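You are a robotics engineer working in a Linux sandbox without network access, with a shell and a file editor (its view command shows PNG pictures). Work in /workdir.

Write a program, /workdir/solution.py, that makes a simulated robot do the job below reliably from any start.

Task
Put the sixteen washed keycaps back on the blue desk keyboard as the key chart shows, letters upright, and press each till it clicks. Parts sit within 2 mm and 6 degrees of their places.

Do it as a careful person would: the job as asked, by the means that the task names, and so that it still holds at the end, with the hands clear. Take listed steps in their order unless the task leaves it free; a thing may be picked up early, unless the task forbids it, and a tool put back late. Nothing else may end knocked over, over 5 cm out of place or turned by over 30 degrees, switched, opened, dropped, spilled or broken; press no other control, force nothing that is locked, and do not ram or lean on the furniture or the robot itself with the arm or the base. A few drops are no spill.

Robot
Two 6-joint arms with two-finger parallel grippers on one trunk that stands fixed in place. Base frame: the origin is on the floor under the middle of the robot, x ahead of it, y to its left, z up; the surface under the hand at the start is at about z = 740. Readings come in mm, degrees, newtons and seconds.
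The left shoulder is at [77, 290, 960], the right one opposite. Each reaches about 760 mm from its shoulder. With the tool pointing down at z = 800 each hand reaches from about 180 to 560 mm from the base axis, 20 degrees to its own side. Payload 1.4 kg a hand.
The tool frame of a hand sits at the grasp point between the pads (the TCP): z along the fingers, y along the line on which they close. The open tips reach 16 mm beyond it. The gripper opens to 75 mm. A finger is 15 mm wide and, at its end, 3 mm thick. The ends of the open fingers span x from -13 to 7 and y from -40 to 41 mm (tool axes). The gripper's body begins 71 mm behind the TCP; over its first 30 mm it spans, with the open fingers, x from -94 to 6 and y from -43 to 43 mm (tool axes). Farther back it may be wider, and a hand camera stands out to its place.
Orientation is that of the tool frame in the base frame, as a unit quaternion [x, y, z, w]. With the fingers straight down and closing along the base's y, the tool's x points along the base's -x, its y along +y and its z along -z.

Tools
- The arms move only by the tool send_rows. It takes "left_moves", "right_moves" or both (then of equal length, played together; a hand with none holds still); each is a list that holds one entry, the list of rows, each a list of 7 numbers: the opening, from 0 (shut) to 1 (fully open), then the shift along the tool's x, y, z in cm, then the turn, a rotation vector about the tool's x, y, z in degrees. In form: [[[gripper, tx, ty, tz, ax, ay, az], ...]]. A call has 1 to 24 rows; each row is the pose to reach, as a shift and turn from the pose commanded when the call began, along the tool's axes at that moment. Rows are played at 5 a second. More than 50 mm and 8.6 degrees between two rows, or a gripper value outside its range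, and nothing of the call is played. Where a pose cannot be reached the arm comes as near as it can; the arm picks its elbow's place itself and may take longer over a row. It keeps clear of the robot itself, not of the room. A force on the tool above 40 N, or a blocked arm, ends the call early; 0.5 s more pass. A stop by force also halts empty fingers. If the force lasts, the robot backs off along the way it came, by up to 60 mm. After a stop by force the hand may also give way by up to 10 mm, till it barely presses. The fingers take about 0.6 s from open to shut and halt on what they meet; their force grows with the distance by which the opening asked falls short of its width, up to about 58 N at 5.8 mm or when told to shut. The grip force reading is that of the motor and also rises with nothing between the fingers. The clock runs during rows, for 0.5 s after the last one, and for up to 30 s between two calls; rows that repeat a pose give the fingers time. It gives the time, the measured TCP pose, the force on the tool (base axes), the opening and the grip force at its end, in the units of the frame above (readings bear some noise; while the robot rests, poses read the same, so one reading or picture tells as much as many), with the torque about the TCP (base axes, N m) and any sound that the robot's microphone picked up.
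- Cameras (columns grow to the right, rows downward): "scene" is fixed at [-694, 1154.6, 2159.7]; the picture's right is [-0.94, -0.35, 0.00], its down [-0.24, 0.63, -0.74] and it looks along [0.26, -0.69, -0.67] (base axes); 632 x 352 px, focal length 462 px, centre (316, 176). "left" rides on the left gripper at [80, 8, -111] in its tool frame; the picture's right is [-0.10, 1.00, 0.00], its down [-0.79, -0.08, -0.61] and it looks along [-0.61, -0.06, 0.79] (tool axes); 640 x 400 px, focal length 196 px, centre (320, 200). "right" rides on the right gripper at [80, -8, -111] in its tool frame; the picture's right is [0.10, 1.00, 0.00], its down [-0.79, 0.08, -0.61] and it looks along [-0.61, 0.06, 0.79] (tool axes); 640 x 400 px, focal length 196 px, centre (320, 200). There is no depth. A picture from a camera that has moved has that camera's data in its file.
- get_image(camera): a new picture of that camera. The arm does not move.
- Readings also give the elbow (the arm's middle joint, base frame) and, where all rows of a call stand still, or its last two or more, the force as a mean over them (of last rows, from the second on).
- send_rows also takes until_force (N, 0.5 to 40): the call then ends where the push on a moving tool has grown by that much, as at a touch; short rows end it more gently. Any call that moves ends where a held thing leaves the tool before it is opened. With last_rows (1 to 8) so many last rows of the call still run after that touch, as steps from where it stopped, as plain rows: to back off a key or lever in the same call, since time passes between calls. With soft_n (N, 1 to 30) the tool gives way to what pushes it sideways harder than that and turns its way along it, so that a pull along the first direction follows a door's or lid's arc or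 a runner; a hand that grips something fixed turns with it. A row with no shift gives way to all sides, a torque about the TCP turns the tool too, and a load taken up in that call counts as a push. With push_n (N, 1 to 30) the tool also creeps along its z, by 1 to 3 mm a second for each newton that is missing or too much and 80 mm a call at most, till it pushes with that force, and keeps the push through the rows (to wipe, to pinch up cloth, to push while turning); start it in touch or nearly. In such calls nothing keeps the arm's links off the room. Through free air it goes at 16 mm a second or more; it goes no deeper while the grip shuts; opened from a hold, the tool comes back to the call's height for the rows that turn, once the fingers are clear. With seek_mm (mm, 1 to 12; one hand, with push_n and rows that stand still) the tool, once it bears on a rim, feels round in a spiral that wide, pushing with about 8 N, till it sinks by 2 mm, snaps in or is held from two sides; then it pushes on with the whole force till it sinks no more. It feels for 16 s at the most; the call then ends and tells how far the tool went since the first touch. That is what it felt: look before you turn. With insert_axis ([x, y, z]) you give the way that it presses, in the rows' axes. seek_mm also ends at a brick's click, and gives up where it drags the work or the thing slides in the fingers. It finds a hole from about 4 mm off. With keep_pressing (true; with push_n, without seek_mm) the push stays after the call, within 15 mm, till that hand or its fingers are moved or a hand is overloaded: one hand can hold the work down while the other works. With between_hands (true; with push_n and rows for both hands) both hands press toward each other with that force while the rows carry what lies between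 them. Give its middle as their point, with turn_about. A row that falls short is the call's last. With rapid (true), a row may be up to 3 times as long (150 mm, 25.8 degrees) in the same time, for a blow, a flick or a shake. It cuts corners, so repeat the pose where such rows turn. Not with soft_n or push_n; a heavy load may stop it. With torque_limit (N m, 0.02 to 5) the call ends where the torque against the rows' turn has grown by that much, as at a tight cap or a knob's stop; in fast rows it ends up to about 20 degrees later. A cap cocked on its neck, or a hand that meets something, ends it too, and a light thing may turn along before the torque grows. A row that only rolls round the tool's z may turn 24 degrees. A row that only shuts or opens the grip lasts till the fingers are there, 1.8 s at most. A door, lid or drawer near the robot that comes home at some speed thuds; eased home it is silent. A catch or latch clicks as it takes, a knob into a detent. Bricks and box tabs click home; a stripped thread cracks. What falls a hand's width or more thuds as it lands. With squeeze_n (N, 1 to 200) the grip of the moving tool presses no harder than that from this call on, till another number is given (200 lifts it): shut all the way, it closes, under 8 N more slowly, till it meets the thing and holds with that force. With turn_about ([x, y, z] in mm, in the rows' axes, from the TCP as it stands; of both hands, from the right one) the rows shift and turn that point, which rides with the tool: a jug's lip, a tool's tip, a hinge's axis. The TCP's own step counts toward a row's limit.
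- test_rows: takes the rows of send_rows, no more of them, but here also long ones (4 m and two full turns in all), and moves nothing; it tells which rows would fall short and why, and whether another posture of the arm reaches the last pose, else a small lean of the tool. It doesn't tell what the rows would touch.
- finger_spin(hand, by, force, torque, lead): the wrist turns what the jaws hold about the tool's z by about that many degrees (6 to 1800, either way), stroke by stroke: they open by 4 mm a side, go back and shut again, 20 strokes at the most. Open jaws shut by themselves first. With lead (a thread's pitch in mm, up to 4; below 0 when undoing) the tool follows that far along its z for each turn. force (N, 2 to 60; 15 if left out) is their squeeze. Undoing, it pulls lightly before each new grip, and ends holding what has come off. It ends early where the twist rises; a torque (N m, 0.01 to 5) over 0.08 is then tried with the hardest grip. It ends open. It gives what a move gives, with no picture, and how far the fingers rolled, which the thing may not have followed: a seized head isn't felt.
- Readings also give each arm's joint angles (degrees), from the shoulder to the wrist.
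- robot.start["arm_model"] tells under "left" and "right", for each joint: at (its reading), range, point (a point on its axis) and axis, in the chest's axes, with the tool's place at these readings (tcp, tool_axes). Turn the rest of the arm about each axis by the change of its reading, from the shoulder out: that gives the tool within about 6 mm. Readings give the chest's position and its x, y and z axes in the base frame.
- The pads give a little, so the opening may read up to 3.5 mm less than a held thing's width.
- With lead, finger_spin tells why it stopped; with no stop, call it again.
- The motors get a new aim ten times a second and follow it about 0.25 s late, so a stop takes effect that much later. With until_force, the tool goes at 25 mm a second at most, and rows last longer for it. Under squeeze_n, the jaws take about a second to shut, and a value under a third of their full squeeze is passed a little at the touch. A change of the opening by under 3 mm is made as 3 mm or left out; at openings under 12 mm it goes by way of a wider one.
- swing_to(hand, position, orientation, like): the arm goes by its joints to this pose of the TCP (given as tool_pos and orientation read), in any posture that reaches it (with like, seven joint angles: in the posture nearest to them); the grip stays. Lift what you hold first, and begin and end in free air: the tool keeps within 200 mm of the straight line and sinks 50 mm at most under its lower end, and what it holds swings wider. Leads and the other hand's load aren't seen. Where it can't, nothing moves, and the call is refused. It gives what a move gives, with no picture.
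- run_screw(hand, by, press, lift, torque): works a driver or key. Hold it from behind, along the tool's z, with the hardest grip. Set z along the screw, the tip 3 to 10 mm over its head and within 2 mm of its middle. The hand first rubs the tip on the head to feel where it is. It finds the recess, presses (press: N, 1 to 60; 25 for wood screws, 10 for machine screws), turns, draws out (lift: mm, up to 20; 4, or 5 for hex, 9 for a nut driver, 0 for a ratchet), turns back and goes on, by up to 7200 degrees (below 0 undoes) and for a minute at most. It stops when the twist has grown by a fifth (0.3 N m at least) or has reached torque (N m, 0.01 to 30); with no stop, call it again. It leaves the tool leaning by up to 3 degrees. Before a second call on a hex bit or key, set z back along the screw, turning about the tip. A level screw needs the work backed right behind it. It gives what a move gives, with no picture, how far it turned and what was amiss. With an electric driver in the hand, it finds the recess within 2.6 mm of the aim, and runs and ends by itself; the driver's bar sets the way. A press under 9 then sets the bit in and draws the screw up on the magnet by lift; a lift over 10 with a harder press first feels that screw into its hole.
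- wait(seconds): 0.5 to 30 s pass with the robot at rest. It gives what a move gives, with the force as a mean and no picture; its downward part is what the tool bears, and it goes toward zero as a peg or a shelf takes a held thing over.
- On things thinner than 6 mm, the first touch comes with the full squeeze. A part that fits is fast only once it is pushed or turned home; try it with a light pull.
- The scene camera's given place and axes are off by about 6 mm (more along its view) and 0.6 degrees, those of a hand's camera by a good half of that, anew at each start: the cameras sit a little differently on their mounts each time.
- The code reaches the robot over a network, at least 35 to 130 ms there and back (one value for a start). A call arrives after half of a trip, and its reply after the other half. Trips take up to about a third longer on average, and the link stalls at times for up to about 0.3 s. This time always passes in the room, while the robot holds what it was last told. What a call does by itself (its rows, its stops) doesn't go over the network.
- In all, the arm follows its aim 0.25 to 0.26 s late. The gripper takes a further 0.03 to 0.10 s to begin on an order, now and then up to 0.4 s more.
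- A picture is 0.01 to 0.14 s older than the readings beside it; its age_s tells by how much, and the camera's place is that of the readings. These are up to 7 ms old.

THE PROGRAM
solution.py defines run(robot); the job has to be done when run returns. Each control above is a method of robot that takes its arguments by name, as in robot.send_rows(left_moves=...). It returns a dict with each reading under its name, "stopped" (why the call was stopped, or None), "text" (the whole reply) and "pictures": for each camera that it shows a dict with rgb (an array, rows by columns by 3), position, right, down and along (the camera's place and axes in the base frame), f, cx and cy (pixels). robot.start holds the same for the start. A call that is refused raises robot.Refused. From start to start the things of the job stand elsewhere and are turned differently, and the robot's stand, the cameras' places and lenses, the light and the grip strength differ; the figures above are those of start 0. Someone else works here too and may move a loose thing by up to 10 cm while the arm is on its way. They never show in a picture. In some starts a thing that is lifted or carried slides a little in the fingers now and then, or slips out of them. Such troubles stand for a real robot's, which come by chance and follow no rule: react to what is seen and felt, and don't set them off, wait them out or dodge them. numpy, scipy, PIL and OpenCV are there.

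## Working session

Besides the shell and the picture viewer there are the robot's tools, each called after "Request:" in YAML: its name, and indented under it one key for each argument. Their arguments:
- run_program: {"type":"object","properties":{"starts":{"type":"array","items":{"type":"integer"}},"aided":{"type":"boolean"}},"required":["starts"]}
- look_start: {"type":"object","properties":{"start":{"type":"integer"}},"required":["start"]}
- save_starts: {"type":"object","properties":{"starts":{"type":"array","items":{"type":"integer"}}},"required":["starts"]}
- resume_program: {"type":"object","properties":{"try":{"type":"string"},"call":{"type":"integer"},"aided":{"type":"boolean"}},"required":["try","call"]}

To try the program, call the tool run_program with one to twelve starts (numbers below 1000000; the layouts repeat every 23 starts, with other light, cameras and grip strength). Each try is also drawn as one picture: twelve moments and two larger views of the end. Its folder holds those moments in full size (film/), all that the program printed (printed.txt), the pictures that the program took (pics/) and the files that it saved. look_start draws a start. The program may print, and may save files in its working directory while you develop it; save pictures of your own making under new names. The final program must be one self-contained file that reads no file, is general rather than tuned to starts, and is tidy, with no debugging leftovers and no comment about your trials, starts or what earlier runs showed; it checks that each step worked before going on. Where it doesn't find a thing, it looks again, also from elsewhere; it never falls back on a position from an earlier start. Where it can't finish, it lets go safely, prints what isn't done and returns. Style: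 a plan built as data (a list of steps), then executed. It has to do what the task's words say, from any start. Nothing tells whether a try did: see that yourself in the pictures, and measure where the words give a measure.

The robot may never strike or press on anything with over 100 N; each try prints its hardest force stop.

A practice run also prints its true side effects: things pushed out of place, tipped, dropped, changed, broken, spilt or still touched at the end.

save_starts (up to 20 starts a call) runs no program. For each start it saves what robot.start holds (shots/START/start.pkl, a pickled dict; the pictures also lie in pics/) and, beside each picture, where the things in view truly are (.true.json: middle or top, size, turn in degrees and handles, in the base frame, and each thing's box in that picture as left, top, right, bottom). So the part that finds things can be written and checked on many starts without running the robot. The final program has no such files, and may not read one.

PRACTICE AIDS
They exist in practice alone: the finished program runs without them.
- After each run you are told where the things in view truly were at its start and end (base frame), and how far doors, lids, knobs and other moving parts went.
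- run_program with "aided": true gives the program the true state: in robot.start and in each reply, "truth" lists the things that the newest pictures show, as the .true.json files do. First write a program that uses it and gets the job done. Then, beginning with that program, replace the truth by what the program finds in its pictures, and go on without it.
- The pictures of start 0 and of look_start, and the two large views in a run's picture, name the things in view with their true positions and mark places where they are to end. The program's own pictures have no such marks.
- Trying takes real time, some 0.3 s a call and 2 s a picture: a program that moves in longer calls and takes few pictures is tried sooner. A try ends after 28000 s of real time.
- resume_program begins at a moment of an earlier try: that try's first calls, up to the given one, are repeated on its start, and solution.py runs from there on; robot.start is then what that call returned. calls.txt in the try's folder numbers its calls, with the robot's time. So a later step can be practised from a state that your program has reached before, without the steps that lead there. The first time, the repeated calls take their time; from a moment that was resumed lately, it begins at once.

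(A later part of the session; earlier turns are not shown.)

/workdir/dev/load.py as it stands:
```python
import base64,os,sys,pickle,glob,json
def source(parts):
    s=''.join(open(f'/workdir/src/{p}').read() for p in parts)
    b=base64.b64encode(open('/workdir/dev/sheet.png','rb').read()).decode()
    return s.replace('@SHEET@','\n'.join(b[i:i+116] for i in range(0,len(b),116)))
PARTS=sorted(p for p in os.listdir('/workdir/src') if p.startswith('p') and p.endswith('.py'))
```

Request:
run_program:
  starts: [27,50,73,66,62,42,96,39]
  aided: true

```text
start 27: the program ran to its end; ended at 1385 s after 627 calls; force stops 0; side effects: none; picture: runs/063_start27/film.png
truly, at the start (base frame, mm): blue desk keyboard middle [289.0, 2.0, 753.0], turned 38.0 degrees; three keycap middle [301.0, -249.0, 745.0], turned 63.0 degrees; seven keycap middle [595.0, 0.0, 745.0], turned 105.0 degrees; back keycap middle [386.0, -188.0, 745.0], turned 16.0 degrees; tab keycap middle [437.0, -388.0, 745.0], turned 55.0 degrees; letter w keycap middle [513.0, -220.0, 745.0], turned -95.0 degrees; letter r keycap middle [576.0, 351.0, 745.0], turned 115.0 degrees; letter y keycap middle [514.0, 237.0, 745.0], turned 151.0 degrees; letter p keycap middle [252.0, -166.0, 745.0], turned -77.0 degrees; letter d keycap middle [490.0, 304.0, 745.0], turned -115.0 degrees; letter g keycap middle [588.0, -67.0, 745.0], turned 117.0 degrees; letter k keycap middle [246.0, -204.0, 745.0], turned -63.0 degrees; enter keycap middle [495.0, 137.0, 745.0], turned -103.0 degrees; letter c keycap middle [528.0, 46.0, 745.0], turned -103.0 degrees; letter b keycap middle [443.0, -309.0, 745.0], turned -151.0 degrees; letter m keycap middle [442.0, 256.0, 745.0], turned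 94.0 degrees
truly, at the end (base frame, mm): blue desk keyboard middle [317.0, -27.0, 753.0], turned 34.0 degrees; three keycap middle [233.0, -38.0, 761.0], turned 34.0 degrees; seven keycap middle [295.0, 5.0, 761.0], turned 34.0 degrees; back keycap middle [398.0, 75.0, 761.0], turned 34.0 degrees; tab keycap middle [200.0, -83.0, 761.0], turned 33.0 degrees; letter w keycap middle [235.0, -59.0, 761.0], turned 34.0 degrees; letter r keycap middle [267.0, -38.0, 761.0], turned 34.0 degrees; letter y keycap middle [298.0, -16.0, 761.0], turned 34.0 degrees; letter p keycap middle [361.0, 27.0, 761.0], turned 34.0 degrees; letter d keycap middle [266.0, -61.0, 761.0], turned 34.0 degrees; letter g keycap middle [297.0, -40.0, 761.0], turned 34.0 degrees; letter k keycap middle [344.0, -8.0, 761.0], turned 34.0 degrees; enter keycap middle [417.0, 42.0, 761.0], turned 34.0 degrees; letter c keycap middle [284.0, -72.0, 761.0], turned 35.0 degrees; letter b keycap middle [316.0, -50.0, 761.0], turned 34.0 degrees; letter m keycap middle [347.0, -29.0, 761.0], turned 35.0 degrees
16 of 16 caps have clicked home.

start 50: the program ran to its end; ended at 1730 s after 748 calls; force stops 0; side effects: none; picture: runs/063_start50/film.png
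truly, at the start (base frame, mm): blue desk keyboard middle [289.0, 2.0, 753.0], turned 38.0 degrees; three keycap middle [301.0, -249.0, 745.0], turned 63.0 degrees; seven keycap middle [595.0, 1.0, 745.0], turned 106.0 degrees; back keycap middle [386.0, -188.0, 745.0], turned 16.0 degrees; tab keycap middle [437.0, -387.0, 745.0], turned 55.0 degrees; letter w keycap middle [513.0, -220.0, 745.0], turned -95.0 degrees; letter r keycap middle [576.0, 351.0, 745.0], turned 115.0 degrees; letter y keycap middle [514.0, 237.0, 745.0], turned 151.0 degrees; letter p keycap middle [252.0, -166.0, 745.0], turned -77.0 degrees; letter d keycap middle [490.0, 304.0, 745.0], turned -115.0 degrees; letter g keycap middle [588.0, -67.0, 745.0], turned 117.0 degrees; letter k keycap middle [246.0, -204.0, 745.0], turned -63.0 degrees; enter keycap middle [495.0, 137.0, 745.0], turned -103.0 degrees; letter c keycap middle [528.0, 47.0, 745.0], turned -103.0 degrees; letter b keycap middle [443.0, -309.0, 745.0], turned -151.0 degrees; letter m keycap middle [442.0, 256.0, 745.0], turned 94.0 degrees
truly, at the end (base frame, mm): blue desk keyboard middle [310.0, -20.0, 753.0], turned 37.0 degrees; three keycap middle [226.0, -35.0, 761.0], turned 37.0 degrees; seven keycap middle [287.0, 11.0, 761.0], turned 37.0 degrees; back keycap middle [387.0, 85.0, 761.0], turned 37.0 degrees; tab keycap middle [196.0, -81.0, 761.0], turned 36.0 degrees; letter w keycap middle [230.0, -56.0, 761.0], turned 36.0 degrees; letter r keycap middle [261.0, -33.0, 761.0], turned 37.0 degrees; letter y keycap middle [291.0, -10.0, 761.0], turned 37.0 degrees; letter p keycap middle [352.0, 35.0, 761.0], turned 37.0 degrees; letter d keycap middle [261.0, -57.0, 761.0], turned 37.0 degrees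; letter g keycap middle [291.0, -34.0, 761.0], turned 37.0 degrees; letter k keycap middle [337.0, 0.0, 761.0], turned 37.0 degrees; enter keycap middle [408.0, 53.0, 761.0], turned 36.0 degrees; letter c keycap middle [280.0, -66.0, 761.0], turned 37.0 degrees; letter b keycap middle [310.0, -44.0, 761.0], turned 37.0 degrees; letter m keycap middle [341.0, -21.0, 761.0], turned 36.0 degrees
16 of 16 caps have clicked home.

start 73: the program ran to its end; ended at 1534 s after 676 calls; force stops 1, the hardest at 40 N; side effects: none; picture: runs/063_start73/film.png
truly, at the start (base frame, mm): blue desk keyboard middle [289.0, 2.0, 753.0], turned 38.0 degrees; three keycap middle [301.0, -249.0, 745.0], turned 63.0 degrees; seven keycap middle [595.0, 0.0, 745.0], turned 105.0 degrees; back keycap middle [386.0, -188.0, 745.0], turned 16.0 degrees; tab keycap middle [437.0, -388.0, 745.0], turned 55.0 degrees; letter w keycap middle [513.0, -220.0, 745.0], turned -95.0 degrees; letter r keycap middle [576.0, 351.0, 745.0], turned 115.0 degrees; letter y keycap middle [514.0, 237.0, 745.0], turned 151.0 degrees; letter p keycap middle [252.0, -166.0, 745.0], turned -77.0 degrees; letter d keycap middle [490.0, 304.0, 745.0], turned -115.0 degrees; letter k keycap middle [246.0, -204.0, 745.0], turned -63.0 degrees; enter keycap middle [495.0, 137.0, 745.0], turned -103.0 degrees; letter c keycap middle [528.0, 46.0, 745.0], turned -103.0 degrees; letter b keycap middle [443.0, -309.0, 745.0], turned -151.0 degrees; letter m keycap middle [442.0, 256.0, 745.0], turned 94.0 degrees; space bar middle [504.0, -45.0, 745.0], turned -135.0 degrees
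truly, at the end (base frame, mm): blue desk keyboard middle [310.0, -20.0, 753.0], turned 38.0 degrees; three keycap middle [227.0, -38.0, 761.0], turned 38.0 degrees; seven keycap middle [287.0, 9.0, 761.0], turned 38.0 degrees; back keycap middle [384.0, 86.0, 761.0], turned 37.0 degrees; tab keycap middle [197.0, -85.0, 761.0], turned 38.0 degrees; letter w keycap middle [231.0, -58.0, 761.0], turned 38.0 degrees; letter r keycap middle [261.0, -35.0, 761.0], turned 39.0 degrees; letter y keycap middle [291.0, -11.0, 761.0], turned 37.0 degrees; letter p keycap middle [351.0, 36.0, 761.0], turned 38.0 degrees; letter d keycap middle [261.0, -59.0, 761.0], turned 38.0 degrees; letter g keycap middle [291.0, -35.0, 761.0], turned 36.0 degrees; letter k keycap middle [336.0, 0.0, 761.0], turned 39.0 degrees; enter keycap middle [406.0, 55.0, 761.0], turned 38.0 degrees; letter c keycap middle [281.0, -68.0, 761.0], turned 38.0 degrees; letter b keycap middle [311.0, -44.0, 761.0], turned 38.0 degrees; letter m keycap middle [341.0, -21.0, 761.0], turned 38.0 degrees
16 of 16 caps have clicked home.

start 66: the program ran to its end; ended at 1888 s after 783 calls; force stops 0; side effects: none; picture: runs/063_start66/film.png
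truly, at the start (base frame, mm): blue desk keyboard middle [440.0, -24.0, 753.0], turned -92.0 degrees; three keycap middle [434.0, -210.0, 745.0], turned -63.0 degrees; seven keycap middle [267.0, 93.0, 745.0], turned 14.0 degrees; back keycap middle [546.0, -145.0, 745.0], turned -139.0 degrees; tab keycap middle [548.0, 31.0, 745.0], turned 130.0 degrees; letter w keycap middle [317.0, -240.0, 745.0], turned 2.0 degrees; letter r keycap middle [209.0, 115.0, 745.0], turned 12.0 degrees; letter y keycap middle [205.0, 37.0, 745.0], turned -94.0 degrees; letter p keycap middle [271.0, -105.0, 745.0], turned 176.0 degrees; letter d keycap middle [523.0, 251.0, 745.0], turned -11.0 degrees; letter g keycap middle [344.0, -173.0, 745.0], turned -58.0 degrees; letter k keycap middle [342.0, -12.0, 745.0], turned 138.0 degrees; enter keycap middle [579.0, -69.0, 745.0], turned -33.0 degrees; letter c keycap middle [569.0, -21.0, 745.0], turned 126.0 degrees; letter b keycap middle [588.0, -290.0, 745.0], turned -144.0 degrees; letter m keycap middle [524.0, -23.0, 745.0], turned -12.0 degrees
truly, at the end (base frame, mm): blue desk keyboard middle [439.0, -24.0, 753.0], turned -92.0 degrees; three keycap middle [479.0, 51.0, 761.0], turned -92.0 degrees; seven keycap middle [477.0, -25.0, 761.0], turned -92.0 degrees; back keycap middle [473.0, -149.0, 761.0], turned -92.0 degrees; tab keycap middle [462.0, 104.0, 761.0], turned -92.0 degrees; letter w keycap middle [461.0, 61.0, 761.0], turned -93.0 degrees; letter r keycap middle [460.0, 23.0, 761.0], turned -93.0 degrees; letter y keycap middle [458.0, -15.0, 761.0], turned -93.0 degrees; letter p keycap middle [456.0, -91.0, 761.0], turned -92.0 degrees; letter d keycap middle [441.0, 38.0, 761.0], turned -91.0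 degrees; letter g keycap middle [440.0, 0.0, 761.0], turned -92.0 degrees; letter k keycap middle [438.0, -57.0, 761.0], turned -92.0 degrees; enter keycap middle [435.0, -145.0, 761.0], turned -92.0 degrees; letter c keycap middle [422.0, 29.0, 761.0], turned -94.0 degrees; letter b keycap middle [420.0, -9.0, 761.0], turned -92.0 degrees; letter m keycap middle [419.0, -47.0, 761.0], turned -91.0 degrees
16 of 16 caps have clicked home.

start 62: the program ran to its end; ended at 2320 s after 969 calls; force stops 1, the hardest at 40 N; side effects: none; picture: runs/063_start62/film.png
truly, at the start (base frame, mm): blue desk keyboard middle [522.0, -115.0, 753.0], turned -89.0 degrees; three keycap middle [415.0, -284.0, 745.0], turned -28.0 degrees; seven keycap middle [676.0, -12.0, 745.0], turned -49.0 degrees; back keycap middle [429.0, 20.0, 745.0], turned -31.0 degrees; tab keycap middle [391.0, -131.0, 745.0], turned -160.0 degrees; letter w keycap middle [632.0, -44.0, 745.0], turned -122.0 degrees; letter r keycap middle [670.0, -63.0, 745.0], turned -88.0 degrees; letter y keycap middle [272.0, -31.0, 745.0], turned -54.0 degrees; letter p keycap middle [454.0, -405.0, 745.0], turned -20.0 degrees; letter d keycap middle [419.0, -58.0, 745.0], turned -140.0 degrees; letter g keycap middle [294.0, -292.0, 745.0], turned 13.0 degrees; letter k keycap middle [618.0, -301.0, 745.0], turned -28.0 degrees; enter keycap middle [545.0, 194.0, 745.0], turned -6.0 degrees; letter c keycap middle [295.0, 37.0, 745.0], turned 67.0 degrees; letter b keycap middle [651.0, -340.0, 745.0], turned 64.0 degrees; letter m keycap middle [454.0, 122.0, 745.0], turned 85.0 degrees
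truly, at the end (base frame, mm): blue desk keyboard middle [516.0, -116.0, 753.0], turned -88.0 degrees; three keycap middle [551.0, -38.0, 761.0], turned -87.0 degrees; seven keycap middle [554.0, -114.0, 761.0], turned -88.0 degrees; tab keycap middle [530.0, 13.0, 761.0], turned -88.0 degrees; letter w keycap middle [532.0, -29.0, 761.0], turned -89.0 degrees; letter r keycap middle [534.0, -67.0, 761.0], turned -88.0 degrees; letter y keycap middle [535.0, -106.0, 761.0], turned -88.0 degrees; letter p keycap middle [538.0, -182.0, 761.0], turned -88.0 degrees; letter d keycap middle [514.0, -54.0, 761.0], turned -87.0 degrees; letter g keycap middle [515.0, -92.0, 761.0], turned -88.0 degrees; letter k keycap middle [518.0, -149.0, 761.0], turned -87.0 degrees; enter keycap middle [521.0, -237.0, 761.0], turned -88.0 degrees; letter c keycap middle [495.0, -64.0, 761.0], turned -88.0 degrees; letter b keycap middle [497.0, -102.0, 761.0], turned -88.0 degrees; letter m keycap middle [498.0, -140.0, 761.0], turned -87.0 degrees; space bar middle [478.0, -105.0, 761.0], turned 92.0 degrees
16 of 16 caps have clicked home.

start 42: the program ran to its end; ended at 1301 s after 585 calls; force stops 0; side effects: none; picture: runs/063_start42/film.png
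truly, at the start (base frame, mm): blue desk keyboard middle [436.0, 99.0, 753.0], turned -89.0 degrees; three keycap middle [332.0, -37.0, 745.0], turned -176.0 degrees; seven keycap middle [491.0, 284.0, 745.0], turned -61.0 degrees; back keycap middle [350.0, 157.0, 745.0], turned -72.0 degrees; tab keycap middle [540.0, 167.0, 745.0], turned -111.0 degrees; letter w keycap middle [541.0, -30.0, 745.0], turned 152.0 degrees; letter r keycap middle [369.0, 355.0, 745.0], turned 53.0 degrees; letter y keycap middle [307.0, 158.0, 745.0], turned 3.0 degrees; letter p keycap middle [568.0, -209.0, 745.0], turned 35.0 degrees; letter d keycap middle [528.0, 33.0, 745.0], turned 100.0 degrees; letter g keycap middle [273.0, 53.0, 745.0], turned -178.0 degrees; letter k keycap middle [335.0, -132.0, 745.0], turned 141.0 degrees; enter keycap middle [317.0, 257.0, 745.0], turned -167.0 degrees; letter c keycap middle [389.0, 279.0, 745.0], turned -115.0 degrees; letter b keycap middle [593.0, 31.0, 745.0], turned 54.0 degrees; letter m keycap middle [264.0, 137.0, 745.0], turned 79.0 degrees
truly, at the end (base frame, mm): blue desk keyboard middle [436.0, 99.0, 753.0], turned -89.0 degrees; three keycap middle [473.0, 176.0, 761.0], turned -89.0 degrees; seven keycap middle [474.0, 100.0, 761.0], turned -89.0 degrees; back keycap middle [475.0, -24.0, 761.0], turned -89.0 degrees; tab keycap middle [453.0, 228.0, 761.0], turned -89.0 degrees; letter w keycap middle [454.0, 185.0, 761.0], turned -89.0 degrees; letter r keycap middle [454.0, 147.0, 761.0], turned -89.0 degrees; letter y keycap middle [455.0, 109.0, 761.0], turned -89.0 degrees; letter p keycap middle [456.0, 33.0, 761.0], turned -89.0 degrees; letter d keycap middle [435.0, 161.0, 761.0], turned -89.0 degrees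; letter g keycap middle [436.0, 123.0, 761.0], turned -89.0 degrees; letter k keycap middle [436.0, 66.0, 761.0], turned -90.0 degrees; enter keycap middle [437.0, -22.0, 761.0], turned -89.0 degrees; letter c keycap middle [416.0, 151.0, 761.0], turned -89.0 degrees; letter b keycap middle [417.0, 113.0, 761.0], turned -89.0 degrees; letter m keycap middle [417.0, 75.0, 761.0], turned -90.0 degrees
16 of 16 caps have clicked home.

start 96: the program ran to its end; ended at 1497 s after 670 calls; force stops 0; side effects: none; picture: runs/063_start96/film.png
truly, at the start (base frame, mm): blue desk keyboard middle [289.0, 2.0, 753.0], turned 38.0 degrees; three keycap middle [301.0, -249.0, 745.0], turned 63.0 degrees; seven keycap middle [595.0, 0.0, 745.0], turned 105.0 degrees; back keycap middle [386.0, -188.0, 745.0], turned 16.0 degrees; tab keycap middle [437.0, -388.0, 745.0], turned 55.0 degrees; letter w keycap middle [513.0, -220.0, 745.0], turned -95.0 degrees; letter r keycap middle [576.0, 351.0, 745.0], turned 115.0 degrees; letter y keycap middle [514.0, 237.0, 745.0], turned 151.0 degrees; letter p keycap middle [252.0, -166.0, 745.0], turned -77.0 degrees; letter d keycap middle [490.0, 304.0, 745.0], turned -115.0 degrees; letter g keycap middle [588.0, -67.0, 745.0], turned 117.0 degrees; letter k keycap middle [246.0, -204.0, 745.0], turned -63.0 degrees; enter keycap middle [495.0, 137.0, 745.0], turned -103.0 degrees; letter c keycap middle [528.0, 46.0, 745.0], turned -103.0 degrees; letter b keycap middle [443.0, -309.0, 745.0], turned -151.0 degrees; letter m keycap middle [442.0, 256.0, 745.0], turned 94.0 degrees
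truly, at the end (base frame, mm): blue desk keyboard middle [309.0, -21.0, 753.0], turned 39.0 degrees; three keycap middle [226.0, -39.0, 761.0], turned 38.0 degrees; seven keycap middle [285.0, 9.0, 761.0], turned 39.0 degrees; back keycap middle [381.0, 87.0, 761.0], turned 39.0 degrees; tab keycap middle [197.0, -87.0, 761.0], turned 39.0 degrees; letter w keycap middle [230.0, -60.0, 761.0], turned 39.0 degrees; letter r keycap middle [260.0, -36.0, 761.0], turned 38.0 degrees; letter y keycap middle [290.0, -12.0, 761.0], turned 39.0 degrees; letter p keycap middle [349.0, 36.0, 761.0], turned 39.0 degrees; letter d keycap middle [261.0, -60.0, 761.0], turned 39.0 degrees; letter g keycap middle [291.0, -36.0, 761.0], turned 40.0 degrees; letter k keycap middle [335.0, 0.0, 761.0], turned 39.0 degrees; enter keycap middle [403.0, 56.0, 761.0], turned 39.0 degrees; letter c keycap middle [280.0, -69.0, 761.0], turned 37.0 degrees; letter b keycap middle [310.0, -45.0, 761.0], turned 39.0 degrees; letter m keycap middle [340.0, -21.0, 761.0], turned 39.0 degrees
16 of 16 caps have clicked home.

start 39: the program ran to its end; ended at 2920 s after 1220 calls; force stops 1, the hardest at 40 N; side effects: none; picture: runs/063_start39/film.png
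truly, at the start (base frame, mm): blue desk keyboard middle [522.0, -115.0, 753.0], turned -89.0 degrees; three keycap middle [415.0, -284.0, 745.0], turned -28.0 degrees; seven keycap middle [676.0, -12.0, 745.0], turned -49.0 degrees; back keycap middle [429.0, 20.0, 745.0], turned -31.0 degrees; tab keycap middle [391.0, -131.0, 745.0], turned -160.0 degrees; letter w keycap middle [632.0, -44.0, 745.0], turned -122.0 degrees; letter r keycap middle [670.0, -63.0, 745.0], turned -88.0 degrees; letter y keycap middle [272.0, -31.0, 745.0], turned -54.0 degrees; letter p keycap middle [454.0, -405.0, 745.0], turned -20.0 degrees; letter d keycap middle [419.0, -58.0, 745.0], turned -140.0 degrees; letter g keycap middle [294.0, -292.0, 745.0], turned 13.0 degrees; letter k keycap middle [618.0, -301.0, 745.0], turned -28.0 degrees; enter keycap middle [545.0, 194.0, 745.0], turned -6.0 degrees; letter c keycap middle [295.0, 37.0, 745.0], turned 67.0 degrees; letter b keycap middle [651.0, -340.0, 745.0], turned 64.0 degrees; letter m keycap middle [454.0, 122.0, 745.0], turned 85.0 degrees
truly, at the end (base frame, mm): blue desk keyboard middle [519.0, -116.0, 753.0], turned -89.0 degrees; three keycap middle [556.0, -39.0, 761.0], turned -89.0 degrees; seven keycap middle [557.0, -115.0, 761.0], turned -89.0 degrees; tab keycap middle [536.0, 13.0, 761.0], turned -89.0 degrees; letter w keycap middle [537.0, -30.0, 761.0], turned -88.0 degrees; letter r keycap middle [537.0, -68.0, 761.0], turned -90.0 degrees; letter y keycap middle [538.0, -106.0, 761.0], turned -90.0 degrees; letter p keycap middle [539.0, -182.0, 761.0], turned -89.0 degrees; letter d keycap middle [518.0, -54.0, 761.0], turned -89.0 degrees; letter g keycap middle [519.0, -92.0, 761.0],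 turned -89.0 degrees; letter k keycap middle [520.0, -149.0, 761.0], turned -89.0 degrees; letter c keycap middle [499.0, -64.0, 761.0], turned -89.0 degrees; letter b keycap middle [500.0, -102.0, 761.0], turned -87.0 degrees; letter m keycap middle [501.0, -140.0, 761.0], turned -89.0 degrees; space bar middle [481.0, -104.0, 761.0], turned 91.0 degrees; green lithium cell middle [508.0, 360.0, 754.0], turned 180.0 degrees
16 of 16 caps have clicked home.
```

```bash
cd /workdir && cp -r src src_v8 && wc -l src/*.py && cat dev/build.py && ls runs 2>/dev/null | tail -5; ls
```

```text
   370 src/p1_base.py
   366 src/p2_vision.py
   269 src/p3_scene.py
   195 src/p4_arm.py
   375 src/p5_plan.py
   516 src/p6_job.py
  2091 total
exec(open('/workdir/dev/load.py').read())
s=source(PARTS)
if 'final' not in sys.argv:
    s+=open('/workdir/dev/debug.py').read()
    for f in sys.argv[1:]: s+='\n'+open(f).read()
open('/workdir/solution.py','w').write(s); compile(s,'s','exec'); print(len(s.split('\n')),'lines')
063_start50
063_start62
063_start66
063_start73
063_start96
dev
pics
runs
shots
solution.py
src
src_v1
src_v2
src_v3
src_v4
src_v5
src_v6
src_v7
src_v8
start0
v
```

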